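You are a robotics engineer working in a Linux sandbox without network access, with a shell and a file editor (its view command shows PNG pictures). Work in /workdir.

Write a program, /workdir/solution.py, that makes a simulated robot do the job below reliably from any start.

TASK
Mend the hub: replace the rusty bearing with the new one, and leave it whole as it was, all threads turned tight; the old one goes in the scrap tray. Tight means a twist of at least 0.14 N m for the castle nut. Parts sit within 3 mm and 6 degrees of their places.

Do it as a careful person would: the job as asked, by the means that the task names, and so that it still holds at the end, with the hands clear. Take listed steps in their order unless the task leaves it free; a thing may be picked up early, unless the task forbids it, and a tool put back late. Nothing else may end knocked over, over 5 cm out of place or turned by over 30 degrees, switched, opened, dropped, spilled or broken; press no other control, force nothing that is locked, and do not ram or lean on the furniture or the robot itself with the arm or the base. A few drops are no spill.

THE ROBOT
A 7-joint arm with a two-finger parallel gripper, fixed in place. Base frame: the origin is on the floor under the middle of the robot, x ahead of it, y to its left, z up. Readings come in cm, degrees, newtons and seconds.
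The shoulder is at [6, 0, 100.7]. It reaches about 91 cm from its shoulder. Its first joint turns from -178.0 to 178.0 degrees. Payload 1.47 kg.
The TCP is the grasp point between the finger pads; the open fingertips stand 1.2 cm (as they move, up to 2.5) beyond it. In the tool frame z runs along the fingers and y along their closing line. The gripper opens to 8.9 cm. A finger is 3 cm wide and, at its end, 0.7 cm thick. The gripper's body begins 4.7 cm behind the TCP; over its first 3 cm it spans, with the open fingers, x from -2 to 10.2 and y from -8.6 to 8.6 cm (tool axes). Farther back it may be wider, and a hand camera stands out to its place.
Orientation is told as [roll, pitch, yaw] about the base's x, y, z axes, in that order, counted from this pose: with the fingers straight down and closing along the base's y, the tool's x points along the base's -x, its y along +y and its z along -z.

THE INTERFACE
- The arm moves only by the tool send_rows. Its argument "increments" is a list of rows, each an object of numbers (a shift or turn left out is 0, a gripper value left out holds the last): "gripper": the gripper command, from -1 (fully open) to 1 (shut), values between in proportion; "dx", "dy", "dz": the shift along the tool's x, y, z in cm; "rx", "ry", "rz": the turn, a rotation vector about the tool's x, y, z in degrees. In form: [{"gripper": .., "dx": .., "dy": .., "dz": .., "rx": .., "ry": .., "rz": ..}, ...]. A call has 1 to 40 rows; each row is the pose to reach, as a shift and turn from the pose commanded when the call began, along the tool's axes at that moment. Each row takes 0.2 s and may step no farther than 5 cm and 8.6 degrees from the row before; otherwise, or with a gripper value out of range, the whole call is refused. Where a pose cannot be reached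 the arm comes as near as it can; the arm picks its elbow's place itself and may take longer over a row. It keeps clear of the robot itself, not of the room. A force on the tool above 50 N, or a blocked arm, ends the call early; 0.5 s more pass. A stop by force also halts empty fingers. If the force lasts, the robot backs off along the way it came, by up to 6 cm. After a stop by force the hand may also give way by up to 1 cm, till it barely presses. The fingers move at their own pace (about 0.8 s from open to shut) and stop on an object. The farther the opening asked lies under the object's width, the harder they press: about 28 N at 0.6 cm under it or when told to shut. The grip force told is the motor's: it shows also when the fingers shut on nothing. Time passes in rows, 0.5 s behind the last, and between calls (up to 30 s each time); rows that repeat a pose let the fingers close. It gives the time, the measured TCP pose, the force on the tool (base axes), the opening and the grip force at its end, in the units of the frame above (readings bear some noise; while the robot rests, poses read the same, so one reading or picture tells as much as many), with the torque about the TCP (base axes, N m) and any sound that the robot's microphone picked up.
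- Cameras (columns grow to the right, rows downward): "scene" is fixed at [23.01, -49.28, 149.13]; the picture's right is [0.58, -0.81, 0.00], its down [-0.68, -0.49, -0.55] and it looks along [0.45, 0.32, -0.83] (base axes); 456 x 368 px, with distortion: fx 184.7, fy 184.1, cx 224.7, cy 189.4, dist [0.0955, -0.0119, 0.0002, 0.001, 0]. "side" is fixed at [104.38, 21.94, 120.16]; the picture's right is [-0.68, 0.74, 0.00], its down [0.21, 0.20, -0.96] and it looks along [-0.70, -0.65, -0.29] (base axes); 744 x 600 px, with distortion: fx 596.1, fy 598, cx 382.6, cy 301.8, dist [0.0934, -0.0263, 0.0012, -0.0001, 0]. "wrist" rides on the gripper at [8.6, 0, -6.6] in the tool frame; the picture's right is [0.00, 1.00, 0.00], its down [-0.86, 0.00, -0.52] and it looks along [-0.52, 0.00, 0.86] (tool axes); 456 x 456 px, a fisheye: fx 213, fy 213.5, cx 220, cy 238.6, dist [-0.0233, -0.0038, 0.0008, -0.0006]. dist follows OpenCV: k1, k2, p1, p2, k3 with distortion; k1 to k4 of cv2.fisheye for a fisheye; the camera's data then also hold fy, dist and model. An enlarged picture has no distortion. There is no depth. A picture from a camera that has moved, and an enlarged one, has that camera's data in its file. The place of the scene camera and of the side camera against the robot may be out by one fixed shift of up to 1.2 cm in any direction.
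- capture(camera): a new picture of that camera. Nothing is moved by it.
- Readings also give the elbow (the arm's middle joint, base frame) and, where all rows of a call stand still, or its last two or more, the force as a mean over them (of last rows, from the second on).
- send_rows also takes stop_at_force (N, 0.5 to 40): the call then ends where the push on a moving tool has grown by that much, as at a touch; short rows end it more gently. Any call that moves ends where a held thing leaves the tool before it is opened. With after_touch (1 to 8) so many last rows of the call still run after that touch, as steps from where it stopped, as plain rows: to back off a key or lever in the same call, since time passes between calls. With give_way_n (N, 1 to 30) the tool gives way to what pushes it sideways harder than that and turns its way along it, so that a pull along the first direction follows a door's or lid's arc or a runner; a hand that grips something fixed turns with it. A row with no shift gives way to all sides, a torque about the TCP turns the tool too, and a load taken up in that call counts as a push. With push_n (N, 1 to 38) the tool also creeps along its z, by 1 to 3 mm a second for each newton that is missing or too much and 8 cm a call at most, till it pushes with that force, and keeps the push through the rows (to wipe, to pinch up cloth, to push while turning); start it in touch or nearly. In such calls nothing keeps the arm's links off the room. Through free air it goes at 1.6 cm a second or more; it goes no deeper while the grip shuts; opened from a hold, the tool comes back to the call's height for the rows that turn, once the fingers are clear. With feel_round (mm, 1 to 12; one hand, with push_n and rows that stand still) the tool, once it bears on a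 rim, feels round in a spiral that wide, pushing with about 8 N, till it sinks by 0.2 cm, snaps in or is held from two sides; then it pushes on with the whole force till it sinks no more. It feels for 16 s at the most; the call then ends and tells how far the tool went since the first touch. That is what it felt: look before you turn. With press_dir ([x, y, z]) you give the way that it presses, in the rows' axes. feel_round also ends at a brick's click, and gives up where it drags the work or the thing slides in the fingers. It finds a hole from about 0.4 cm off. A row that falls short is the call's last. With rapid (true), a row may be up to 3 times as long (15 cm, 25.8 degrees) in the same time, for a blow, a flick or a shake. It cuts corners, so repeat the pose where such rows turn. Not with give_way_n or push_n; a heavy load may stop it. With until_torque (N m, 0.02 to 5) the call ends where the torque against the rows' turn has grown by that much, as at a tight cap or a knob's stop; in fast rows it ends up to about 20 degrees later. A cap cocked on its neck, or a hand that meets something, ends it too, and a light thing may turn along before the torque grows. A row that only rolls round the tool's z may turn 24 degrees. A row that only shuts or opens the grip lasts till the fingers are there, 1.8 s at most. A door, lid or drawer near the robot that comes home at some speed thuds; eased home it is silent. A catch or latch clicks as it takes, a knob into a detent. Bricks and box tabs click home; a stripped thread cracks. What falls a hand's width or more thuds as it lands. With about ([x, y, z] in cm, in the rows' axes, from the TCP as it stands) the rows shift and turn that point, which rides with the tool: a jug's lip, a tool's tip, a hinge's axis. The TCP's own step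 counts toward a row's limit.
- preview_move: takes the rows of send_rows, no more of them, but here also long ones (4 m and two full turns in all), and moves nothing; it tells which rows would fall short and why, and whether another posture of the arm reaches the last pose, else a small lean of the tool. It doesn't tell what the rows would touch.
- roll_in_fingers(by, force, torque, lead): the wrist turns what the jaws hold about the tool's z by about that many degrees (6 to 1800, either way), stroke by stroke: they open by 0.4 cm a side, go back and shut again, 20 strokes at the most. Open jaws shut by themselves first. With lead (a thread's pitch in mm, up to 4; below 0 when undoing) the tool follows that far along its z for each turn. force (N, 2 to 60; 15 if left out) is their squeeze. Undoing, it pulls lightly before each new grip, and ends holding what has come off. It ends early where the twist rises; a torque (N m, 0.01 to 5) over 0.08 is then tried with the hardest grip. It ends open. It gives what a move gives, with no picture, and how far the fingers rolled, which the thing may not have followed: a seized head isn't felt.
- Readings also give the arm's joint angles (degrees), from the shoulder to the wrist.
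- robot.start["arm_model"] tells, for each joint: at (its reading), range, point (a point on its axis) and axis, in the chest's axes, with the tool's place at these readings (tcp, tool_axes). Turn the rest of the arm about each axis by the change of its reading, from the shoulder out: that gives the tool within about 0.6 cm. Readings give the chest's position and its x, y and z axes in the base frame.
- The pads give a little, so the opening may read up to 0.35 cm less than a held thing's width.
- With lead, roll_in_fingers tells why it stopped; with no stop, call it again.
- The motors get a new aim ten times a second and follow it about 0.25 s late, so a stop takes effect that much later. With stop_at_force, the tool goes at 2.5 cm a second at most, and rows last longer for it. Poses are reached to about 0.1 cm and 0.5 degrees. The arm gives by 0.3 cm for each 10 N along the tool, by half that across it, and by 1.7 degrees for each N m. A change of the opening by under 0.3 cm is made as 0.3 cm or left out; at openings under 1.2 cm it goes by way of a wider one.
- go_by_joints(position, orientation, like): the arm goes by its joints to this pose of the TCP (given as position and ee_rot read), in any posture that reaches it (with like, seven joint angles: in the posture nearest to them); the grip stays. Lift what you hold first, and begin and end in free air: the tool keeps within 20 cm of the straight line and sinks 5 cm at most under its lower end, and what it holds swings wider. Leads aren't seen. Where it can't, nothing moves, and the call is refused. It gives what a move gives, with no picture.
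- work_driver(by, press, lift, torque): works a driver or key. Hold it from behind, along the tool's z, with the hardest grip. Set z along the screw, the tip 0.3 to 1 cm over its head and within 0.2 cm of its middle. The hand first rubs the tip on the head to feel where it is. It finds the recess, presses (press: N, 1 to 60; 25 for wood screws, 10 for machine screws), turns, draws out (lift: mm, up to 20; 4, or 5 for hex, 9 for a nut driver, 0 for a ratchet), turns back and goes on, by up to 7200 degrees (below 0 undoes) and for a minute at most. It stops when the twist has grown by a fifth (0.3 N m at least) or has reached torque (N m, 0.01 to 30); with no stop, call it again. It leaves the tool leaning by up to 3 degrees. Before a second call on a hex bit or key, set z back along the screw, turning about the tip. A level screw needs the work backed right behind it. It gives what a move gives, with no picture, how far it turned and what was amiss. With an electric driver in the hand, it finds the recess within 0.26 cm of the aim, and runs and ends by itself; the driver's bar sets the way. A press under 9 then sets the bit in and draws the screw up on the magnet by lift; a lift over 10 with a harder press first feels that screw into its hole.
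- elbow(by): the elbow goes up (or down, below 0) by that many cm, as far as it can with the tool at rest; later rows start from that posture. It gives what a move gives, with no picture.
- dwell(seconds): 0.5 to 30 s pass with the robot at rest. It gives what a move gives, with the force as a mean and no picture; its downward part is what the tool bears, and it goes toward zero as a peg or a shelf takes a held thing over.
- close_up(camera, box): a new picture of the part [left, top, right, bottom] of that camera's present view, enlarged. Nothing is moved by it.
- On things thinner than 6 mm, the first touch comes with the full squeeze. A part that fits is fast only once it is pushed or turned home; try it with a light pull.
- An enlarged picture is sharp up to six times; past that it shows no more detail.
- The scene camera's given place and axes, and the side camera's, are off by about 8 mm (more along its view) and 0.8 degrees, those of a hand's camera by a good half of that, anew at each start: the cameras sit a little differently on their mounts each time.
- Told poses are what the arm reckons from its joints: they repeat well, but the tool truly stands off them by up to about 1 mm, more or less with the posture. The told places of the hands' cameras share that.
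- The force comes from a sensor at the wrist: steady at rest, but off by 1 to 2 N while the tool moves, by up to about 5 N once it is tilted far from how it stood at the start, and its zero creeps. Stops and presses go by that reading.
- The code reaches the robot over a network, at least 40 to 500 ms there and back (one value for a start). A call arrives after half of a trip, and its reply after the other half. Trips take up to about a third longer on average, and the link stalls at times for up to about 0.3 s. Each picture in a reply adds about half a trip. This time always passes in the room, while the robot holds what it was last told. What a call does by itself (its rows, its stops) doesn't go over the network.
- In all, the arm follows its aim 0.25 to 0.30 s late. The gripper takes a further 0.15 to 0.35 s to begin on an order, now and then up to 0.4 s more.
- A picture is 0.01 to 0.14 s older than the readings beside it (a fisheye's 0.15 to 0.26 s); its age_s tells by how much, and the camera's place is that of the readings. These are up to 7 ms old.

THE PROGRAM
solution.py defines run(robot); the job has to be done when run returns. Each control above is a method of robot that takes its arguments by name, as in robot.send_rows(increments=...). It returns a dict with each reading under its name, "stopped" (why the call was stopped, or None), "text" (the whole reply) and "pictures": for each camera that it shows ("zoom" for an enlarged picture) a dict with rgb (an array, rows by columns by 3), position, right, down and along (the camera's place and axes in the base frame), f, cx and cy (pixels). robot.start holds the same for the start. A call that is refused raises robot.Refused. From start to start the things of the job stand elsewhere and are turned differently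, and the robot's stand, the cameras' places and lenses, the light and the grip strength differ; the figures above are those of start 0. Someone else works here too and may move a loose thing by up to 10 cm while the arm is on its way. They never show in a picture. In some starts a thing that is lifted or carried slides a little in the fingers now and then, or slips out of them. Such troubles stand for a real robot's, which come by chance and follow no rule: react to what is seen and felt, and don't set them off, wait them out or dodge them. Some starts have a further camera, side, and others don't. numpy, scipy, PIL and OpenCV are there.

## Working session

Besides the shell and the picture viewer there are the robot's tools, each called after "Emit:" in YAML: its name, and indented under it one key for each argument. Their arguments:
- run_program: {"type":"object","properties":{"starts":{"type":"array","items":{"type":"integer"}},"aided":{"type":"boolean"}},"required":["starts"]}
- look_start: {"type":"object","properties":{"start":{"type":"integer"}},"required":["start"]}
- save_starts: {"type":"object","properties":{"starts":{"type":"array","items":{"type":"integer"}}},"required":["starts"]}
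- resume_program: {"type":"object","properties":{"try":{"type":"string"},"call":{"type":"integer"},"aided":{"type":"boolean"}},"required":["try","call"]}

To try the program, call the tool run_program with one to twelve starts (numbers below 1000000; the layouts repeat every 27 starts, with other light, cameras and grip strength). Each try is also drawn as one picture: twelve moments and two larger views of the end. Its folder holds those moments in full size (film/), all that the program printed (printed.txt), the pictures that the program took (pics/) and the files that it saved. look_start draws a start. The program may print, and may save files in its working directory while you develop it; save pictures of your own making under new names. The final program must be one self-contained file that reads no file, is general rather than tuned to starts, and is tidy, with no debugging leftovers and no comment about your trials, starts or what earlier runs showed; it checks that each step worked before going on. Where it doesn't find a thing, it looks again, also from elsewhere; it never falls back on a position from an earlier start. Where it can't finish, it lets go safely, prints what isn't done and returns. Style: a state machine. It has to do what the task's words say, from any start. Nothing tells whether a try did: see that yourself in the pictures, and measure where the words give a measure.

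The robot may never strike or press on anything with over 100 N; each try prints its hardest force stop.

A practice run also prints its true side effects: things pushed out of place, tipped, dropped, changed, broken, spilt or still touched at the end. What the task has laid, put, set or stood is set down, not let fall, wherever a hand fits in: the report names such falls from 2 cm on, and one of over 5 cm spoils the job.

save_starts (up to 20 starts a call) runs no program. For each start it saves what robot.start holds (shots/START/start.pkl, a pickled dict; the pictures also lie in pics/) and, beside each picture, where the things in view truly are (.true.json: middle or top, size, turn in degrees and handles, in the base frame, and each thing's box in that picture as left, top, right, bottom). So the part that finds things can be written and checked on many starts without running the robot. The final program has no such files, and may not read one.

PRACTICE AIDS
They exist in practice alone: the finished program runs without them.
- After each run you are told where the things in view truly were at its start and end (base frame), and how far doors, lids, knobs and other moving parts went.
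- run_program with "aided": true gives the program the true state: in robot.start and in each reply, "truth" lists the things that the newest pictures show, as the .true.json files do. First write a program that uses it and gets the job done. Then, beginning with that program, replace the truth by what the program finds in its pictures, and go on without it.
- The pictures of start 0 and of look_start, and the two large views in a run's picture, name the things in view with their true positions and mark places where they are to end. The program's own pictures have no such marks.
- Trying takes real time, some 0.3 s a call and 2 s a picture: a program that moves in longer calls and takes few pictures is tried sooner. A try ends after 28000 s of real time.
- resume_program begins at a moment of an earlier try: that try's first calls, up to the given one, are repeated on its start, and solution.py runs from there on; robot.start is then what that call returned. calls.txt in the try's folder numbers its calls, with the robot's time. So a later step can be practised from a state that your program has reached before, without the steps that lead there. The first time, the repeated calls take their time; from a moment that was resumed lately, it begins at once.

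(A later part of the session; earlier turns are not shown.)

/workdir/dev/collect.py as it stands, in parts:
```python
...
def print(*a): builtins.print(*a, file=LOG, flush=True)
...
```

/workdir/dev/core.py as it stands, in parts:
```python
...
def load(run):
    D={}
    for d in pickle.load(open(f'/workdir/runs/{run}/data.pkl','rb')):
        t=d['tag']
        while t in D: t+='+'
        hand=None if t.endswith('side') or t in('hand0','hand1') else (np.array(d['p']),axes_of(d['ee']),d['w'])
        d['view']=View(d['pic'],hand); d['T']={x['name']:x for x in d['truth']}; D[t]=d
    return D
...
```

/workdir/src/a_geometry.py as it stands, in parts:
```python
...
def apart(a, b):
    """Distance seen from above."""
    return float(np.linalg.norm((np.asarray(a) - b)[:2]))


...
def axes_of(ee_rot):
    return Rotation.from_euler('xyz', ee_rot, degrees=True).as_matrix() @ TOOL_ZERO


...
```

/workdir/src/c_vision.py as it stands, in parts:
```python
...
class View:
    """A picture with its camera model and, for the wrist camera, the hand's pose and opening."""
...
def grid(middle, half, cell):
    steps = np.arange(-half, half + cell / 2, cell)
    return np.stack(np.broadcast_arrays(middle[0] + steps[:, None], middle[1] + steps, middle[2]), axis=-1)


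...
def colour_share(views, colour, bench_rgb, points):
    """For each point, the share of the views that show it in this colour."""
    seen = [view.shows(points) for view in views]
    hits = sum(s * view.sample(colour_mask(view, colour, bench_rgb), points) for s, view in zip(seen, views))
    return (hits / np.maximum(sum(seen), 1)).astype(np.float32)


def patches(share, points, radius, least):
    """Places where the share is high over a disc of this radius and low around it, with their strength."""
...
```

```bash
cd /workdir && cat src/d_bench.py src/e_arm.py
```

```text
# ------------------------------------------------------------- bench model

class Part:
    """A loose part and what is known of it."""

    def __init__(self, name, shape, colour, seat, width, grip_height, least_score, period=None, phase=0.0):
        self.name, self.shape, self.colour = name, shape, colour
        self.seat = seat                  # height of its underside over the bench when it is mounted
        self.width = width                # opening of the fingers that hold it
        self.grip_height = grip_height    # height of the fingertips over its underside
        self.least_score = least_score    # a fit below this is something else
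        self.period, self.phase = period, phase  # headings that suit the fingers; none for a round part
        self.pose = None
        self.last_seen = None

    def middle(self, pose):
        return pose.point(self.shape.height / 2 * UP)

    def lowest(self, pose):
        return float(pose.point(self.shape.points)[:, 2].min())


class Bench:
    """How high things stand around the spindle, seen from above."""

    CELL = 0.5
    MARGINS = (0.0, 0.5, 1.0, 1.5)

    def __init__(self, foot):
        self.foot = foot
        self.points = grid(foot, 44, self.CELL)
        self.clutter = np.zeros(self.points.shape[:2], np.float32)
        self.tray = None

    def cells(self, points):
        index = np.round((points[..., :2] - self.points[0, 0, :2]) / self.CELL).astype(int)
        index = np.clip(index, 0, len(self.clutter) - 1)
        return index[..., 0], index[..., 1]

    def within(self, middle, radius):
        return np.linalg.norm(self.points[..., :2] - middle[:2], axis=-1) <= radius

    def carve(self, views, bench_rgb):
        """A place is free from that height on where some view shows bare bench through it."""
        masks = [colour_mask(view, 'thing', bench_rgb) for view in views]
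        filled = np.ones(self.clutter.shape, bool)
        self.clutter[:] = 0
        for height in (0.3, *range(1, 10), *range(10, 30, 2)):
            points = self.points[filled][None] + height * UP
            free = sum(view.shows(points) & (view.sample(mask, points) < 0.5) for view, mask in zip(views, masks))
            filled[filled] = free[0] == 0
            self.clutter[filled] = height + 0.7
            if not filled.any():
                break
        self.clutter = cv2.morphologyEx(self.clutter, cv2.MORPH_CLOSE, disc(1.0, self.CELL))
        self.clutter[self.within(self.foot, PLATE_REACH) & (self.clutter > 0)] = PLATE_HEIGHT
        self.clutter[self.within(self.foot, BLOCK_REACH)] = BLOCK_HEIGHT

    def over_tray(self, margin):
        local = np.abs(self.tray.local(self.points)[..., :2])
        return np.all(local <= TRAY_SIZE / 2 + margin, axis=-1)

    def forget(self, where):
        """Take something that is known by its shape out of the clutter."""
        self.clutter[where & ~self.within(self.foot, PLATE_REACH - 0.5)] = 0

    def heights(self, placed):
        """The clutter with the spindle, the tray and these (shape, pose) pairs standing on it."""
        heights = self.clutter.copy()
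        if self.tray is not None:
            heights[self.over_tray(0.1)] = TRAY_RIM
            heights[self.over_tray(-0.5)] = TRAY_FLOOR
        for shape, pose in [(SPINDLE, Pose(self.foot))] + placed:
            for middle, radius in shape.discs:
                top = pose.point(middle)[2] - self.foot[2] + radius * math.sin(math.radians(pose.tilt))
                covered = self.within(pose.point(middle), radius + 0.1)
                heights[covered] = np.maximum(heights[covered], top)
        return heights

    def grown(self, heights):
        return [cv2.dilate(heights, disc(margin, self.CELL)) for margin in self.MARGINS]

    def underside(self, position, axes, opening):
        """How low the hand hangs over each place."""
        points = position + hand_points(round(opening, 1)) @ axes.T
        lowest = np.full(self.clutter.shape, 99, np.float32)
        np.minimum.at(lowest, self.cells(points), points[:, 2] - self.foot[2])
        return lowest

    def room(self, grown, position, axes, opening):
        """The widest of the margins that the hand keeps from everything; below 0 if it would touch."""
        lowest = self.underside(position, axes, opening)
        kept = [margin for margin, heights in zip(self.MARGINS, grown) if not np.any((heights > 0) & (lowest < heights))]
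        return max(kept, default=-1.0)


# --------------------------------------------------------------------- arm

FULL_OPENING = 8.9
SHOULDER = np.array([6.0, 0.0, 100.7])


class Trouble(Exception):
    """A step did not work."""


class Slipped(Trouble):
    """The held part has left the fingers."""


class Arm:
    """Moves in the base frame, and pictures from the wrist."""

    def __init__(self, robot):
        self.robot = robot
        self.opening = FULL_OPENING
        self.held_width = None
        self.mount_error = np.zeros(6)
        self.note(robot.start, resync=True)
        self.first_view = self.wide_view()

    def note(self, reply, resync=False):
        """Take in a reply; with resync, later moves count from where the tool is."""
        self.reply = reply
        self.hand = (np.array(reply['position']), axes_of(reply['ee_rot']), reply['grip_width'])
        if resync:
            self.position, self.axes = self.hand[:2]

    @property
    def frame(self):
        return Pose(*self.hand[:2])

    @property
    def joints(self):
        return self.reply['joint angles']

    def way_to(self, position, axes):
        """Shift and turn in the tool's axes; a roll goes the way that the last joint allows."""
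        spin = Rotation.from_matrix(self.axes.T @ axes).as_rotvec(degrees=True)
        angle = np.linalg.norm(spin)
        if abs(spin[2]) > max(0.95 * angle, 90) and abs(self.joints[6] + spin[2]) > 180:
            spin *= 1 - 360 / angle
        return self.axes.T @ (position - self.position), spin

    def row(self, shift, spin):
        values = [1 - 2 * self.opening / FULL_OPENING, *shift, *spin]
        return dict(zip(('gripper', 'dx', 'dy', 'dz', 'rx', 'ry', 'rz'), map(float, values)))

    def can_reach(self, poses):
        rows = [self.row(*self.way_to(*pose)) for pose in poses]
        try:
            return 'fall short' not in self.robot.preview_move(increments=rows)['text']
        except self.robot.Refused:
            return False

    def move(self, position=None, axes=None, step=4.5, guard=None, rest=1):
        """Go straight to a pose. With a guard, a push of that force ends the move: tells if one did."""
        position = self.position if position is None else position
        axes = self.axes if axes is None else axes
        shift, spin = self.way_to(position, axes)
        count = max(np.linalg.norm(shift) / step, np.linalg.norm(spin) / 8, 0.1)
        count = math.ceil(count if guard else count * math.pi / 2)
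        if count + rest > 40:
            half_way = (self.position + position) / 2, self.axes @ turn(spin / 2)
            return self.move(*half_way, step, guard, 0) or self.move(position, axes, step, guard, rest)
        shares = np.arange(1, count + 1) / count
        if not guard:
            shares = (1 - np.cos(shares * math.pi)) / 2
        rows = [self.row(share * shift, share * spin) for share in [*shares, *[1.0] * rest]]
        reply = self.robot.send_rows(increments=rows, **({'stop_at_force': guard} if guard else {}))
        short = 'out of reach' in reply['text']
        self.position, self.axes = position, axes
        self.note(reply, resync=short or bool(reply['stopped']))
        if self.held_width and ('left the tool' in reply['text'] or self.hand[2] < self.held_width - 0.55):
            raise Slipped('the part slipped out of the fingers')
        if short:
            raise Trouble('a pose is out of reach')
        if reply['stopped'] and not (guard and 'as much as was asked' in reply['text']):
            raise Trouble(f'the arm was stopped: {reply["stopped"]}')
        return bool(reply['stopped'])

    def trim(self):
        """Take out what the last move missed its aim by."""
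        position, axes = self.position, self.axes
        for _ in range(3):
            if np.linalg.norm(self.hand[0] - position) < 0.05:
                break
            self.note(self.reply, resync=True)
            self.move(position, axes)

    def sink(self, z, guard, slow=1.0):
        """Go straight down to a height, the last stretch slowly; tells if a touch ended it."""
        if self.position[2] > z + slow + 0.2 and self.move(at_height(self.position, z + slow), step=0.5, guard=guard + 1):
            return True
        return self.move(at_height(self.position, z), step=0.15, guard=guard)

    def set_opening(self, opening):
        self.opening = float(np.clip(opening, 0, FULL_OPENING))
        self.move(rest=2)

    def go_by_joints(self, position, axes):
        """Go to a pose in free air, with the elbow up and the wrist unwound."""
        like = [heading_of(position - SHOULDER), 0, 0, 100, 0, 60, 0]
        reply = self.robot.go_by_joints(position=position.tolist(), orientation=ee_rot_of(axes), like=like)
        self.note(reply, resync=True)

    def roll(self, **how):
        """Turn what lies between the fingers until the robot gives a reason to stop; returns its words."""
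        for _ in range(5):
            self.note(self.robot.roll_in_fingers(**how), resync=True)
            if 'stopped:' in self.reply['text']:
                return self.reply['text'].split('stopped:')[1].strip()
        return 'it turns on and on'

    def wide_view(self):
        return View(self.robot.capture(camera='wrist')['pictures']['wrist'], self.hand, self.mount_error)

    def close_view(self, point, half):
        """An enlarged picture of what lies within half of the point."""
        first = self.first_view
        point = Pose(*first.hand[:2]).point(self.frame.local(point))
        side, down, _ = (freedom[:3] for freedom in across(first, point, half, 0))
        corners = first.project(point + np.array([side, -side, down, -down]))
        size = np.array(first.rgb.shape[1::-1])
        reach = np.clip(np.ptp(corners, axis=0).max() / 2, size[0] / 12, size[0] / 3.5)
        middle = np.clip(corners.mean(0), reach, size - reach)
        box = [int(v) for v in (*(middle - reach), *(middle + reach))]
        return View(self.robot.close_up(camera='wrist', box=box)['pictures']['zoom'], self.hand, self.mount_error)
```

```bash
cd /workdir && cat dev/hack20.py; cat dev/core.py; cat dev/sheet.py
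```

```text
import math, re, pickle
import numpy as np
import cv2
from scipy.spatial.transform import Rotation as Rot

R0 = np.diag([-1.0, 1.0, -1.0])
UP = np.array([0, 0, 1.0])
def rot_of(ee): return Rot.from_euler('xyz', ee, degrees=True).as_matrix() @ R0
def ee_of(R): return Rot.from_matrix(R @ R0.T).as_euler('xyz', degrees=True)
def hd(a): return np.array([math.cos(math.radians(a)), math.sin(math.radians(a)), 0])
def att(a, t=0.0):
    h = hd(a); s, c = math.sin(math.radians(t)), math.cos(math.radians(t))
    z = -c * UP + s * h; x = c * h + s * UP
    return np.column_stack([x, np.cross(z, x), z])
def G(w): return float(np.clip(1 - 2 * w / 8.9, -1, 1))
def ext(w): return float(np.interp(w, [0,2,3,4,5,6,7,8.9], [2.45,2.5,2.47,2.40,2.27,2.08,1.84,1.2]))
def txt(r):
    t = r['text'].replace('\n', ' | ')
    t = re.sub(r'\| chest position[^|]*\| chest axes[^|]*', '', t)
    t = re.sub(r'\| (elbow|joints allow|joint angles)[^|]*', '', t)
    t = t.replace("the force on the tool changed by as much as was asked; the commanded pose now lies on the row's line, as far along as the tool got", 'TOUCH')
    for a, b in (('position:', 'p'), ('ee_rot:', 'r'), ('wrist_force:', 'F'), ('wrist_torque:', 'T'), ('grip_width:', 'w'), ('finger_force:', 'ff'), ('mean force:', 'mF'), (', ', ',')): t = t.replace(a, b)
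    return t
class Slip(Exception): pass
LOG = open('log.txt', 'w')
import builtins
def print(*a): builtins.print(*a, file=LOG, flush=True)
class Arm:
    def __init__(s, robot):
        s.robot = robot; s.last = robot.start; s.g = -1.0; s.sync(); s.ims = []; s.shots = []; s.verbose = True
    def sync(s):
        s.p = np.array(s.last['position'], float); s.R = rot_of(s.last['ee_rot'])
    def move(s, p=None, R=None, w=None, step=3.0, turn=7.0, hold=1, **kw):
        p = s.p if p is None else np.array(p, float)
        R = s.R if R is None else R
        if w is not None: s.g = G(w)
        while True:
            d = s.R.T @ (p - s.p)
            rv = Rot.from_matrix(s.R.T @ R).as_rotvec(degrees=True)
            n = max(1, math.ceil(np.linalg.norm(d) / step), math.ceil(np.linalg.norm(rv) / turn))
            m = min(n, 34)
            rows = []
            for i in list(range(1, m + 1)) + [m] * hold:
                a = i / n
                rows.append(dict(gripper=s.g, dx=d[0]*a, dy=d[1]*a, dz=d[2]*a, rx=rv[0]*a, ry=rv[1]*a, rz=rv[2]*a))
            s.last = s.robot.send_rows(increments=rows, **kw)
            if s.verbose: print('M', np.round(p, 2), kw or '', txt(s.last))
            if s.last['stopped'] or 'out of reach' in s.last['text']:
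                s.sync()
                if 'out of reach' in s.last['text']: print('EV REACH', np.round(p, 1), txt(s.last), s.last['joint angles']); raise Slip()
                if 'left the tool' in s.last['text']: raise Slip()
                return s.last
            s.p = s.p + s.R @ (d * m / n)
            s.R = s.R @ Rot.from_rotvec(rv * m / n, degrees=True).as_matrix()
            if m == n: return s.last
    def exact(s, p, R, **kw):
        s.move(p, R, **kw)
        e = np.array(p) - s.last['position']
        if np.linalg.norm(e) > 0.1:
            s.sync(); s.move(p, R)
        return s.last
    def unwind(s, R):
        rz = Rot.from_matrix(s.R.T @ R).as_rotvec(degrees=True)[2]; j7 = s.last['joint angles'][6]
        rz = min((rz, rz + 360, rz - 360), key=lambda x: abs(j7 + x))
        n = math.ceil(abs(rz) / 20)
        s.last = s.robot.send_rows(increments=[dict(gripper=s.g, rz=rz * i / n) for i in range(1, n + 1)]); s.sync()
        if 'left the tool' in s.last['text']: raise Slip()
    def grip(s, w): return s.move(w=w, hold=2)
    def zoom(s, pt, half=3.5, tag=''):
        R = rot_of(s.last['ee_rot']); p = np.array(s.last['position'])
        c = p + R @ np.array([8.6, 0, -6.6])
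        d = R.T @ (np.array(pt) - c)
        x, y, z = d[1], d @ [-0.8552, 0, -0.5183], d @ [-0.5183, 0, 0.8552]
        th = math.atan2(math.hypot(x, y), z); ph = math.atan2(y, x)
        u, v = 224 + 213 * th * math.cos(ph), 232 + 213 * th * math.sin(ph)
        h = min(200, max(38, 213 * half / np.linalg.norm(d)))
        u = np.clip(u, h, 456 - h); v = np.clip(v, h, 456 - h)
        r = s.robot.close_up(camera='wrist', box=[int(u - h), int(v - h), int(u + h), int(v + h)])
        s.ims.append(r['pictures']['zoom']['rgb'])
        return r
    def sheet(s, name='s.png', n=4, sz=380):
        ims = [cv2.resize(i, (sz, sz), interpolation=cv2.INTER_AREA) for i in s.ims]
        if not ims: return
        while len(ims) % n: ims.append(np.zeros_like(ims[0]))
        cv2.imwrite(name, np.vstack([np.hstack(ims[i:i + n]) for i in range(0, len(ims), n)])[:, :, ::-1])
def truth(r, *names):
    for t in r['truth']:
        if not names or any(n in t['name'] for n in names):
            print('   T', t['name'], t.get('centre', t.get('top')), t.get('yaw'), t.get('tilt'), t.get('foot_top_z'))
def T(r, name):
    for t in r['truth']:
        if t['name'] == name: return t
CAMS = {}
def zcam(a, cam, pt, half=8):
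    if cam not in CAMS: CAMS[cam] = a.robot.capture(camera=cam)['pictures'][cam]
    P = CAMS[cam]
    d = np.array(pt) - P['position']
    x, y, z = d @ P['right'], d @ P['down'], d @ P['along']
    k = 1 + P['dist'][0] * (x*x + y*y) / z / z
    u, v = P['cx'] + P['f'] * x / z * k, P['cy'] + P['f'] * y / z * k
    h = P['f'] * half / z
    H, W = P['rgb'].shape[:2]
    u = np.clip(u, h, W - h); v = np.clip(v, h, H - h)
    r = a.robot.close_up(camera=cam, box=[int(u - h), int(v - h), int(u + h), int(v + h)])
    a.ims.append(r['pictures']['zoom']['rgb'])
    return r
def tcp_for(c, R, w):
    return np.array(c) - R @ np.array([-1.5, 0, ext(w)])

NAMES = dict(cap='dust cap', nut='castle nut', hub='flanged hub body', old='rusty bearing', new='new bearing')
class Job:
    def __init__(s, robot):
        s.robot = robot; s.a = Arm(robot); s.a.verbose = False; s.known = {}; s.held = None; s.log = []
        s.note(robot.start)
    def note(s, r):
        for t in r['truth']:
            o = s.known.get(t['name'])
            if o and 'centre' in t and t['name'] not in (NAMES.get(s.held), 'outer bearing', 'spindle washer', 'toothed lock washer') and np.linalg.norm(np.array(o['centre']) - t['centre']) > 0.8 and t['name'] != s.lastheld:
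                print('EV moved', t['name'], o['centre'], t['centre'], o['yaw'], t['yaw'], 't', s.a.last['t'])
            s.known[t['name']] = t
    lastheld = None
    def look(s):
        r = s.robot.capture(camera='wrist'); s.note(r); return r
    def xy(s, k): return np.array(s.known[NAMES.get(k, k)]['centre'][:2] + [0.])
    def rel(s, tag):
        a = s.a; r = a.zoom(np.array(a.last['position']) + a.R @ [0, 0, 1.5], 4.5); s.note(r)
        t = T(r, NAMES[s.held])
        if t is None: print('   unseen', s.held); return
        R = rot_of(a.last['ee_rot'])
        d = np.array(t['centre']) - a.last['position']
        h = math.degrees(math.atan2(-R[0, 1], R[1, 1]))
        cur = np.array([*(Rot.from_euler('z', -h, degrees=True).apply(d)), (t['yaw'] - h + 180) % 360 - 180, t['tilt']])
        if tag != 'grip' and (np.linalg.norm(cur[:3] - s.ref[:3]) > 0.22 or abs(cur[3] - s.ref[3]) > 2.5 or abs(cur[4] - s.ref[4]) > 2.5):
            print('EV slide', s.held, tag, np.round(cur - s.ref, 2), 't', a.last['t'], 'w', a.last['grip_width'])
            if s.held == 'hub': truth(r, 'hub', 'wash', 'outer')
        s.ref = cur
        return d
    def carry(s, k, top, to, R=None):
        a = s.a; s.held = k; s.lastheld = NAMES[k]
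        s.rel('grip'); z0 = a.p[2]
        try:
            stage = 'lift'; a.move([a.p[0], a.p[1], top], step=1); s.rel('lift')
            stage = 'over'
            if k == 'nut' and R is not None: a.unwind(R)
            a.move(to + top * UP, R, step=2); return s.rel('over')
        except Slip:
            s.slipped(stage, z0); raise
    def slipped(s, stage, z0):
        a = s.a
        print('EV SLIP', s.held, stage, 'lifted', round(a.last['position'][2] - z0, 1), txt(a.last))
        a.move(w=8.9, hold=3); a.move([a.p[0], a.p[1], 93]); s.robot.dwell(seconds=2); r = s.look(); a.ims.append(r['pictures']['wrist']['rgb'])
        truth(r, NAMES[s.held], *(['wash', 'outer'] if s.held == 'hub' else []))
    def lower(s, z, f, w):
        a = s.a
        try:
            a.move([a.p[0], a.p[1], z + 2], step=1.5 if f < 0 else 0.5, **({} if f < 0 else dict(stop_at_force=f + 2)))
            if not a.last['stopped']: a.move([a.p[0], a.p[1], z - 1], step=0.2, stop_at_force=abs(f))
        except Slip:
            s.slipped('lower', z); raise
        s.rel('down')
        if w: a.grip(w); s.held = None

def run(robot):
    j = Job(robot)
    try: go(j, j.a, robot); print('DONE')
    except Slip: print('ENDED BY SLIP')
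    finally: j.a.sheet(n=6, sz=260)
    print(''.join(l for l in [])) 

def go(j, a, robot):
    h = T(robot.start, 'flanged hub body'); H = np.array(h['centre'][:2] + [0.]); A = h['yaw'] + 90
    az = math.degrees(math.atan2(H[1], H[0] - 6))
    U, V = hd(A), hd(A + 90); R = att(A)
    a.last = robot.go_by_joints(position=list(H - 25 * U + 108 * UP), orientation=list(ee_of(att(A, 20))), like=[az, 0, 0, 100, 0, 60, 0]); a.sync()
    j.look()
    Pc, Pn, Ph = H - 31 * U + 13 * V, H - 31 * U + 3 * V, H - 18 * U + 6 * V
    a.move(H + 91.5 * UP, R, w=7.5); j.look()
    a.exact(H + 86.6 * UP, R, step=1); a.grip(0)
    j.carry('cap', 91.3, Pc); j.lower(77.3, -3, 7.5)
    a.move(Pc + 92 * UP); j.look(); a.move(H + 92 * UP, w=4); j.look()
    a.exact(H + 88.3 * UP, R, step=1)
    for k in range(5):
        a.last = r = robot.roll_in_fingers(by=-1800, force=30, torque=0.5, lead=-1.5); a.sync()
        if 'stopped:' in r['text']: print(txt(r)); break
    a.g = 1
    j.carry('nut', 91.5, Pn, R); j.lower(76.8, -3, 4)
    a.move(Pn + 92 * UP); j.look(); a.move(H + 92 * UP, w=7); j.look()
    a.exact(H + 82.6 * UP, R, step=1); a.grip(0)
    j.carry('hub', 93.2, Ph); j.lower(79.3, -7, 7)
    a.move(Ph + 92 * UP); j.look()
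    Rt = att(A, 52); p = tcp_for(H + 77.5*UP + 0.1*U, Rt, 4.6)
    a.move(p + 14*UP, Rt, w=6.5); j.look(); a.move(p + 3*UP, step=1); a.exact(p, Rt, step=0.5); a.grip(0)
    S = np.array(j.known['scrap']['top'][:2] + [0.])
    j.carry('old', p[2] + 11, S + (p - H) * [1, 1, 0]); j.lower(p[2] - 3, -3, 6)
    a.move(a.p + 14 * UP); a.move(H - 25 * U + 105 * UP, att(A, 20)); j.look()
    N = j.xy('new'); azn = math.degrees(math.atan2(N[1], N[0] - 6))
    obs = [(H - 26 * U - 10 * V, 7), (j.xy('hub'), 6), (H, 3), (S, 5)]
    def cost(b): return -min(3, min(np.linalg.norm(N - hd(b) * d + hd(b + 90) * y - c) - r for d, y in ((2, 5), (2, -5), (6, 7), (6, -7), (8, 0), (12, 4), (12, -4)) for c, r in obs)) + abs(b - azn) / 100
    b = min(azn + np.arange(-80, 81, 5), key=cost); print('heading', b - azn, cost(b))
    Rn = att(b, 52); p = tcp_for(N + 74.2*UP + 0.1*hd(b), Rn, 4.6)
    a.move(p + 14*UP, Rn, w=6); j.look()
    N = j.xy('new'); p = tcp_for(N + 74.2*UP + 0.1*hd(b), Rn, 4.6)
    a.move(p + 14*UP); a.move(p + 7*UP, step=1); a.move(p, step=0.4, stop_at_force=3)
    if a.last['stopped']: print('blocked', txt(a.last)); return
    a.grip(0); print('new w', a.last['grip_width'])
    q = tcp_for(H + 77.6*UP + 0.1*U, Rt, 4.6)
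    j.carry('new', q[2] + 11, q * [1, 1, 0], Rt); j.lower(q[2], 4, 6.5)
    a.move(q + 13 * UP, step=1); truth(j.look(), 'new')
    a.move(H - 25 * U + 108 * UP, att(A, 52)); print('joints', a.last['joint angles'])
    a.last = robot.go_by_joints(position=list(H - 25 * U + 108 * UP), orientation=list(ee_of(att(A, 20))), like=[az, 0, 0, 100, 0, 60, 0]); a.sync(); print('joints', a.last['joint angles'])
    a.move(Ph + 92 * UP, R, w=7); j.look(); Ph = j.xy('hub')
    a.move(Ph + 92 * UP); a.exact(Ph + 79.3*UP, R, step=1); a.grip(0)
    j.carry('hub', 93.3, H); j.lower(82.7, 8, 7)
    a.move(H + 92 * UP); truth(j.look(), 'hub', 'wash', 'outer')
    a.move(Pn + 91 * UP, w=4); j.look(); Pn = j.xy('nut')
    a.move(Pn + 91 * UP); a.exact(Pn + 76.8*UP, R, step=1); a.grip(0)
    j.carry('nut', 91.3, H); j.lower(89.2, 3, 0)
    for k in range(5):
        a.last = r = robot.roll_in_fingers(by=1800, force=20, torque=0.25, lead=1.5); a.sync()
        if 'stopped:' in r['text']: print(txt(r)); break
    a.g = G(4); j.held = None
    a.move(a.p + 3 * UP); a.unwind(R); a.move(H + 92*UP, R); truth(j.look(), 'nut')
    a.move(Pc + 92*UP, w=7.5); j.look(); Pc = j.xy('cap')
    a.move(Pc + 92*UP); a.exact(Pc + 77.4*UP, R, step=1); a.grip(0)
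    j.carry('cap', 92, H); j.lower(86.8, 4, 0)
    a.move(a.p - 2 * UP, step=0.1, stop_at_force=25); print(txt(a.last))
    a.grip(7.5); a.move(H + 92*UP, R); truth(j.look(), 'cap')
import pickle, sys
for f in ('a_geometry','b_shapes','c_vision'): exec(open('/workdir/src/%s.py'%f).read())
from sheet import sheet
def load(run):
    D={}
    for d in pickle.load(open(f'/workdir/runs/{run}/data.pkl','rb')):
        t=d['tag']
        while t in D: t+='+'
        hand=None if t.endswith('side') or t in('hand0','hand1') else (np.array(d['p']),axes_of(d['ee']),d['w'])
        d['view']=View(d['pic'],hand); d['T']={x['name']:x for x in d['truth']}; D[t]=d
    return D
def overlay(view, items, scale=2, others=(), gamma=0.8):
    im=cv2.resize((255*(view.rgb/255.)**gamma).astype(np.uint8),None,fx=scale,fy=scale,interpolation=cv2.INTER_CUBIC)
    for shape,pose in items:
        pts,_=visible_edges(view,shape,pose,others)
        for u,v in (view.project(pts)+0.5)*scale-0.5: cv2.circle(im,(int(round(u*16)),int(round(v*16))),20,(255,0,255),-1,cv2.LINE_AA,4)
    return im
def topview(view, c, half, n=456):
    g=np.linspace(-half,half,n); X=np.stack(np.broadcast_arrays(c[0]+g[None,:],c[1]-g[:,None],c[2]),-1)
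    return view.colours(X,view.rgb)
np.set_printoptions(precision=2,suppress=True,linewidth=170)
def loadc(run):
    D=load(run); e=pickle.load(open('/workdir/dev/E.pkl','rb'))[run]
    for d in D.values():
        if d['view'].hand: d['view'].remount(e)
    return D
def tpose(d,name):
    t=d['T'][name]; return Pose(t['centre'][:2]+[t['foot_top_z'][0]],turn(t['yaw']*UP))
import sys, pickle, cv2, numpy as np, re
def sheet(ims, out, n, sz):
    o=[]
    for tag, im in ims:
        s=sz/max(im.shape[:2]); im=cv2.resize(im,None,fx=s,fy=s,interpolation=cv2.INTER_AREA if s<1 else cv2.INTER_LINEAR)
        c=np.zeros((sz,sz,3),np.uint8); c[:im.shape[0],:im.shape[1]]=im[:sz,:sz]
        cv2.putText(c,tag,(4,14),0,0.45,(0,255,255),1); o.append(c)
    while len(o)%n: o.append(np.zeros_like(o[0]))
    cv2.imwrite(out,np.vstack([np.hstack(o[i:i+n]) for i in range(0,len(o),n)])[:,:,::-1])
if __name__=='__main__':
    D=pickle.load(open(sys.argv[1],'rb'))
    sheet([(d['tag'],d['pic']['rgb']) for d in D if re.search(sys.argv[2],d['tag'])],'pics/s.png',int(sys.argv[3]),int(sys.argv[4]))
```

```bash
cd /workdir && cat dev/t7.py dev/t5.py; cat shots/0/pics/*wrist.true.json | head -c 3000; ls shots/0 shots/0/pics; ls runs; ls runs/021_start18
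```

```text
from core import *
from scipy import ndimage
def grid(c,half,cell):
    g=np.arange(-half,half+1e-6,cell); return np.stack(np.broadcast_arrays(c[0]+g[:,None],c[1]+g[None,:],c[2]),-1)
def tints(view,table):
    d=np.log((cv2.GaussianBlur(view.rgb.astype(np.float32),(0,0),1.0)+2)/table)
    return d[...,1],d[...,0]-d[...,1],d[...,2]-d[...,1]
def foreign(view,table):
    l,r,b=tints(view,table)
    g=np.hypot(cv2.Sobel(l,cv2.CV_32F,1,0),cv2.Sobel(l,cv2.CV_32F,0,1))/8
    m=(np.hypot(r,b)>0.1)|(l<-0.8)|(l>0.35)|(g>0.06)
    m=cv2.morphologyEx(m.astype(np.uint8),cv2.MORPH_CLOSE,np.ones((5,5),np.uint8))
    return m
o=[]
for run in('021_start18','021_start10','021_start2'):
    D=loadc(run); H=np.array(D['cal0']['T']['dust cap']['centre'][:2]+[74.])
    V=[D['wide%d'%k]['view'] for k in range(6)]
    P=grid(H,45,0.5); near=grid(H,24,2)
    import time; t=time.time()
    M=[]
    for v in V:
        table=np.median(v.colours(near,v.rgb)[v.shows(near)],0)+2; M.append(foreign(v,table.astype(np.float32)))
    print(table)
    top=np.zeros(P.shape[:2]); alive=np.ones(P.shape[:2],bool)
    for h in np.r_[0.3,1:10,10:30:2]:
        X=P[alive][None]+h*UP; free=0; 
        for v,m in zip(V,M): free=free+(v.shows(X)&(v.colours(X,m)==0))
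        alive[alive]=free[0]==0; top[alive]=h+1
    print(time.time()-t)
    im=V[0].rgb.copy(); im[M[0]>0,2]=255; o.append(('m',im))
    im=V[2].rgb.copy(); im[M[2]>0,2]=255; o.append(('m',im))
    o.append(('h',cv2.applyColorMap(np.clip(top[::-1,::-1]*18,0,255).astype(np.uint8),cv2.COLORMAP_TURBO)[:,:,::-1]))
sheet(o,'/workdir/pics/s.png',3,400)
from core import *
from scipy.optimize import minimize
DD=[loadc(r) for r in('021_start18','021_start10')]
def score(v,pts,dirs):
    px=v.project(pts); al=unit(v.project(pts+0.01*dirs)-px)
    n=np.column_stack([al[:,1]**2-al[:,0]**2,-2*al[:,0]*al[:,1]])
    return (cv2.remap(v.edge_map(1),px[None].astype(np.float32),None,1)[0]*n).sum(1).mean()
def tune(make,x0,cases,name,yaw,steps=0.015):
    x=np.array(x0,float)
    for it in range(3):
        sh=make(x); items=[]
        for D in DD:
            for tags in cases:
                vs=[D[t]['view'] for t in tags]; P=tpose(D[tags[0]],name); P.origin[2]=D[tags[0]]['T'][name]['centre'][2]-sh.height/2
                if yaw: P=P.moved(np.r_[0,0,0,0,0,yaw])
                p=fit(vs,sh,P,level(0.3)+slides([0,0,0.2])+(spins([0,0,4]) if yaw else [])); items+=[(v,p) for v in vs]
                if it==2: print('   ',tags,p.origin-P.origin,round(p.score,3))
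        f=lambda x: (lambda s: np.mean([score(v,*visible_edges(v,s,p)) for v,p in items]))(make(x))
        for k in range(len(x)):
            st=steps[k] if np.ndim(steps) else steps
            c=[x+np.eye(len(x))[k]*st*d for d in range(-4,5)]; sc=np.convolve([f(y) for y in c],[1,2,1],'valid'); x=c[1+int(np.argmax(sc))]
        print(name,x.round(3).tolist(),round(f(x),3))
def nut(x):
    slabs = [(np.array([x[0] * toward(a) for a in range(30, 390, 60)]), 0, x[1])]
    tooth = np.array([[x[2], -x[4], 0], [x[3], -x[4], 0], [x[3], x[4], 0], [x[2], x[4], 0]])
    return Stamped(slabs + [(tooth @ turn(a * UP), x[1], x[6]) for a in range(0, 360, 60)], x[5])
tune(nut,[1.385,1.1,0.86,1.18,0.25,0.83,1.6],[('nut_top','nut_obl'),('hand_nut_over',)],'castle nut',0.01)
def lock(x):
    tooth = ((x[0], -x[1]), (x[2], -x[3]), (x[2], x[3]), (x[0], x[1]))
    return Stamped([(np.array([r * toward(a + b) for a in range(0, 360, 30) for r, b in tooth]), 0, x[5])], x[4])
tune(lock,[1.28,10,1.6,4,0.84,0.2],[('hub_top','hub_obl'),('hand_hub_over',)],'toothed lock washer',3.7,[.01,.5,.01,.5,.01,.015])
tune(lambda x:Shape([(0.85, 0), (x[0], 0), (x[0], x[1]), (0.85, x[1])], rings=(1, 2)),[1.95,.3],[('hub_top','hub_obl'),('washers_top','washers_obl')],'spindle washer',0)
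hub=lambda x:Shape([(2.3, 0), (3.2, 0), (3.2, x[1]), (x[0], x[1]), (x[0], 2.2), (x[2], 2.2), (x[2], x[3]), (x[4], x[3]),(x[4], 6.5), (x[5], 6.5)], rings=(3, 4, 6, 9), walls=[(5, 6)], studs=(x[6], x[7], 2.2, x[8]))
tune(hub,[6.19,1.35,2.7,5.9,2.45,2.1,4.95,.45,4.6],[('hub_top','hub_obl'),('cal0','cal1','cal2','cal4','cal5'),('hand_hub_over',)],'flanged hub body',0.01,0.02)
cap=lambda x:Shape([(2.5, 0), (x[0], 0), (x[0], x[1]), (x[2], x[1]+.03), (x[3], x[4]), (1.5, 4.3), (0, 4.4), (0, 4.25),(2.4, 3.95)], rings=(1, 2, 4), walls=[(3, 4)])
tune(cap,[2.72,.15,2.6,2.51,4.08],[('cap_top','cap_obl'),('cal0','cal1','cal2','cal4','cal5'),('hand_cap_over',)],'dust cap',0,0.02)
br=lambda x:Shape([(x[0], 0), (x[1], 0), (x[1], 0.15), (x[2], x[3]), (x[4], x[3]), (x[4], 1.6), (x[0], 1.6)],rings=(0, 1, 3, 5, 6), walls=[(2, 3)])
tune(br,[1.26,2.26,2.09,1.5,1.9],[('newb_top','newb_obl'),('hand_new_over',)],'new bearing',0,0.01)
{"time_s": 0.0, "things": [{"name": "new bearing", "centre": [46.5, -39.4, 74.8], "size": [4.6, 4.6, 1.6], "yaw": -29.0, "tilt": 0, "foot_top_z": [74.0, 75.6], "box": [46, 205, 61, 224]}, {"name": "flanged hub body", "centre": [62.2, -41.0, 80.6], "size": [12.4, 12.4, 6.5], "yaw": -135.0, "tilt": 0, "foot_top_z": [77.4, 83.9], "box": [42, 253, 79, 295]}, {"name": "dust cap", "centre": [62.2, -41.0, 85.5], "size": [5.5, 5.3, 4.4], "yaw": -135.0, "tilt": 0, "foot_top_z": [83.3, 87.7], "box": [37, 273, 62, 302]}, {"name": "scrap", "top": [49.9, -55.8, 74.4], "size": [12.4, 10.4], "yaw": -151.0}, {"name": "copper head gasket", "centre": [63.7, -8.4, 74.1], "size": [8.3, 8.3, 0.2], "yaw": -125.0, "tilt": 0, "foot_top_z": [74.0, 74.1], "box": [149, 253, 193, 288]}]}shots/0:
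pics
start.pkl

shots/0/pics:
000_scene.json
000_scene.png
000_scene.true.json
000_side.json
000_side.png
000_side.true.json
000_wrist.json
000_wrist.png
000_wrist.true.json
003_start8
004_start8
005_start8
006_start8
007_start8
008_start8
009_start8
010_start8
011_start8
012_start8
013_start0
014_start0
015_start0
016_start0
017_start1
017_start2
017_start3
017_start4
017_start5
017_start6
018_start1
019_start1
019_start2
019_start3
019_start4
019_start5
019_start6
020_start10
020_start11
020_start12
020_start13
020_start14
020_start15
020_start16
020_start17
020_start18
020_start7
020_start8
020_start9
021_start10
021_start18
021_start2
022_start2
calls.txt
data.pkl
film
film.png
log.txt
pics
printed.txt
solution.py
```

View /workdir/start0/pics/000_side.png

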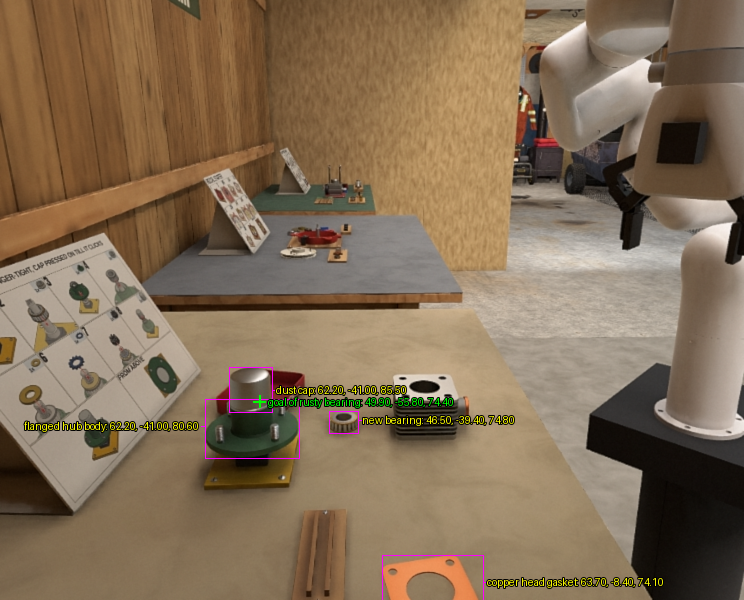

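View /workdir/start0/pics/000_wrist.png

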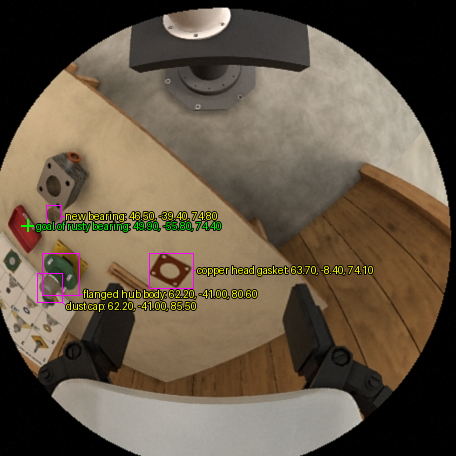

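```bash
cd /workdir/dev && sed -i 's/view.colours(X,view.rgb)/view.sample(view.rgb,X)/' core.py && cat > t8.py <<'E'
from core import *
import json,glob
for s in range(27):
    st=pickle.load(open(f'/workdir/shots/{s}/start.pkl','rb'))
    if s==0: print(st.keys()); print(st['arm_model'])
    T={}
    for f in glob.glob(f'/workdir/shots/{s}/pics/*.true.json'):
        for t in json.load(open(f))['things']: T[t['name']]=t
    H=np.array(T['flanged hub body']['centre']) if 'flanged hub body' in T else None
    hand=(np.array(st['position']),axes_of(st['ee_rot']),st['grip_width'])
    V=[View(p,hand if k=='wrist' else None) for k,p in st['pictures'].items()]
    P=grid(np.array([6,0,79.6]),80,1.0)
    share=sum(colour_share([v],'green',np.median(v.rgb[v.rgb.max(2)>25],0),P) for v in V)/len(V)
    r=np.linalg.norm(P[...,:2]-[6,0],axis=-1); 
    c=[(p,q) for p,q in patches(share,P,6,0.05) if 30<apart(p,[6,0,0])<80]
    print(s,list(st['pictures']),st['chest position'],st['position'],H,[(round(apart(p,H),1),round(q,2)) for p,q in c[:3]])
E
python t8.py
```

```text
dict_keys(['stopped', 'text', 't', 'position', 'ee_rot', 'wrist_force', 'wrist_torque', 'grip_width', 'finger_force', 'joint angles', 'elbow', 'chest position', 'chest axes', 'pictures', 'arm_model'])
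{'at': [74.8, -47.86, -43.88, 122.75, -31.03, 94.91, -141.04], 'range': [[-175.0, 175.0], [-116.0, 118.0], [-175.0, 175.0], [-3.0, 181.0], [-175.0, 175.0], [-95.0, 178.0], [-175.0, 175.0]], 'point': [[6.0, 0.0, 0.0], [6.0, 0.0, 0.0], [0.3, -20.97, 19.66], [4.48, -19.47, 22.47], [33.07, -1.48, 32.04], [33.07, -1.48, 32.04], [38.99, 3.31, 22.35]], 'axis': [[0.0, 0.0, 1.0], [-0.965, 0.2623, 0.0], [-0.1945, -0.7155, 0.671], [-0.5735, 0.6379, 0.514], [0.7745, 0.6266, 0.0865], [-0.6291, 0.7774, 0.0006], [0.0004, 0.0011, -1.0]], 'slides': [False, False, False, False, False, False, False], 'tcp': [38.99, 3.33, 7.37], 'tool_axes': [[-1.0, -0.0004, -0.0004], [-0.0004, 1.0, 0.0011], [0.0004, 0.0011, -1.0]]}
0 ['scene', 'wrist', 'side'] [-0.0, 0.0, 100.69] [39.01, 3.32, 108.07] [ 62.2 -41.   80.6] [(0.2, 0.54)]
1 ['scene', 'wrist', 'side'] [0.01, -0.0, 100.7] [26.27, 42.87, 111.22] [63.  25.  80.6] [(1.4, 0.4)]
2 ['scene', 'wrist', 'side'] [-0.01, 0.01, 100.71] [44.41, 14.2, 113.31] [63.   5.  80.6] [(1.4, 0.45)]
3 ['scene', 'wrist', 'side'] [0.0, -0.02, 100.68] [39.43, -26.09, 115.53] [ 58.7 -44.5  80.6] [(1.8, 0.4)]
4 ['scene', 'wrist', 'side'] [-0.01, -0.01, 100.68] [19.1, -32.91, 108.58] [ 62.2 -33.9  80.6] [(1.5, 0.47)]
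5 ['scene', 'wrist', 'side'] [0.0, 0.01, 100.7] [29.3, -40.8, 112.05] [ 65.8 -30.4  80.6] [(1.0, 0.41), (19.6, 0.17)]
6 ['scene', 'wrist', 'side'] [-0.01, -0.0, 100.7] [37.52, -16.28, 115.43] [63.  30.  80.6] [(1.0, 0.38), (18.4, 0.06)]
7 ['scene', 'wrist', 'side'] [-0.0, 0.01, 100.71] [38.5, -10.05, 114.01] [ 65.8 -30.4  80.6] [(2.4, 0.46)]
8 ['scene', 'wrist', 'side'] [-0.01, 0.02, 100.7] [39.5, 35.95, 106.21] [63.  20.  80.6] [(1.0, 0.38), (28.0, 0.08), (16.1, 0.06)]
9 ['scene', 'wrist', 'side'] [-0.0, 0.0, 100.69] [39.16, -0.47, 108.41] [63.  10.  80.6] [(1.0, 0.35)]
10 ['scene', 'wrist', 'side'] [-0.0, 0.0, 100.72] [24.51, -27.61, 111.32] [ 65.8 -30.4  80.6] [(2.8, 0.5), (27.0, 0.13)]
11 ['scene', 'wrist', 'side'] [0.0, -0.01, 100.7] [-22.84, -42.1, 107.85] [ 25.  -63.   80.6] [(0.0, 0.38), (24.6, 0.14)]
12 ['scene', 'wrist', 'side'] [-0.0, 0.03, 100.69] [39.08, 2.25, 114.41] [63.  20.  80.6] [(2.2, 0.41)]
13 ['scene', 'wrist', 'side'] [0.0, -0.01, 100.7] [14.11, -43.53, 109.29] [ 58.7 -37.5  80.6] [(0.9, 0.44)]
14 ['scene', 'wrist', 'side'] [-0.0, 0.0, 100.71] [48.12, -22.53, 111.69] [ 69.3 -26.9  80.6] [(1.6, 0.44)]
15 ['scene', 'wrist', 'side'] [0.02, -0.0, 100.69] [40.51, -1.49, 112.64] [68.  25.  80.6] [(1.0, 0.38)]
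16 ['scene', 'wrist', 'side'] [0.01, 0.0, 100.72] [40.43, 1.47, 115.56] [ 62.2 -41.   80.6] [(1.6, 0.54)]
17 ['scene', 'wrist', 'side'] [0.0, 0.01, 100.7] [11.27, -36.63, 107.15] [ 65.8 -30.4  80.6] [(1.9, 0.51)]
18 ['scene', 'wrist', 'side'] [-0.01, 0.0, 100.71] [38.18, 8.81, 115.59] [63.  25.  80.6] [(0.0, 0.42), (25.5, 0.11)]
19 ['scene', 'wrist', 'side'] [0.0, 0.0, 100.71] [36.06, 25.02, 110.6] [63.  20.  80.6] [(0.0, 0.42), (16.0, 0.2)]
20 ['scene', 'wrist', 'side'] [-0.01, -0.01, 100.7] [37.57, -10.94, 106.86] [63.  20.  80.6] [(1.0, 0.42)]
21 ['scene', 'wrist', 'side'] [0.01, -0.01, 100.7] [45.11, -23.17, 113.9] [63.  15.  80.6] [(0.0, 0.38), (14.3, 0.14)]
22 ['scene', 'wrist', 'side'] [-0.01, 0.01, 100.7] [37.68, 10.6, 111.21] [ 69.3 -26.9  80.6] [(0.9, 0.38)]
23 ['scene', 'wrist', 'side'] [-0.01, -0.0, 100.71] [16.64, -43.83, 115.59] [ 58.7 -37.5  80.6] [(1.8, 0.45)]
24 ['scene', 'wrist', 'side'] [0.01, 0.0, 100.69] [40.65, -14.07, 114.03] [ 58.7 -37.5  80.6] [(1.8, 0.41), (24.0, 0.22), (14.7, 0.07)]
25 ['scene', 'wrist', 'side'] [0.0, -0.01, 100.71] [19.81, -42.28, 112.64] [ 65.8 -30.4  80.6] [(2.9, 0.35)]
26 ['scene', 'wrist', 'side'] [-0.02, -0.01, 100.7] [42.63, 0.41, 108.38] [68.  25.  80.6] [(1.0, 0.39)]
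```

```bash
cd /workdir/dev && python sheet.py ../runs/021_start18/data.pkl '_top|_obl|hand_(nut|hub|new|cap)_over' 6 250; python - <<'E'
import pickle
print([d['tag'] for d in pickle.load(open('/workdir/runs/021_start18/data.pkl','rb'))])
E
ls /workdir/dev/pics 2>/dev/null; cd /workdir && python dev/sheet.py runs/021_start18/data.pkl '_top|_obl|hand_(nut|hub|new|cap)_over' 6 250
```

```text
['cal0', 'wide0', 'cal1', 'wide1', 'cal2', 'wide2', 'cal3', 'wide3', 'cal4', 'wide4', 'cal5', 'wide5', 'hand0', 'hand1', 'newb_top', 'newb_obl', 'newb_side', 'hand_cap_grip', 'hand_cap_lift', 'hand_cap_over', 'hand_cap_down', 'cap_top', 'cap_obl', 'cap_side', 'nuton_top', 'nuton_obl', 'nuton_side', 'hand_nut_grip', 'hand_nut_lift', 'hand_nut_over', 'hand_nut_down', 'nut_top', 'nut_obl', 'nut_side', 'washers_top', 'washers_obl', 'washers_side', 'hand_hub_grip', 'hand_hub_lift', 'hand_hub_over', 'hand_hub_down', 'hub_top', 'hub_obl', 'hub_side', 'old_top', 'old_obl', 'old_side', 'hand_old_grip', 'hand_old_lift', 'hand_old_over', 'hand_old_down', 'hand_new_grip', 'hand_new_lift', 'hand_new_over', 'hand_new_down', 'newon', 'newon_side', 'hand_hub_grip', 'hand_hub_lift', 'hand_hub_over', 'hand_hub_down', 'hand_nut_grip', 'hand_nut_lift', 'hand_nut_over', 'hand_nut_down', 'hand_cap_grip', 'hand_cap_lift', 'hand_cap_over', 'hand_cap_down']
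```

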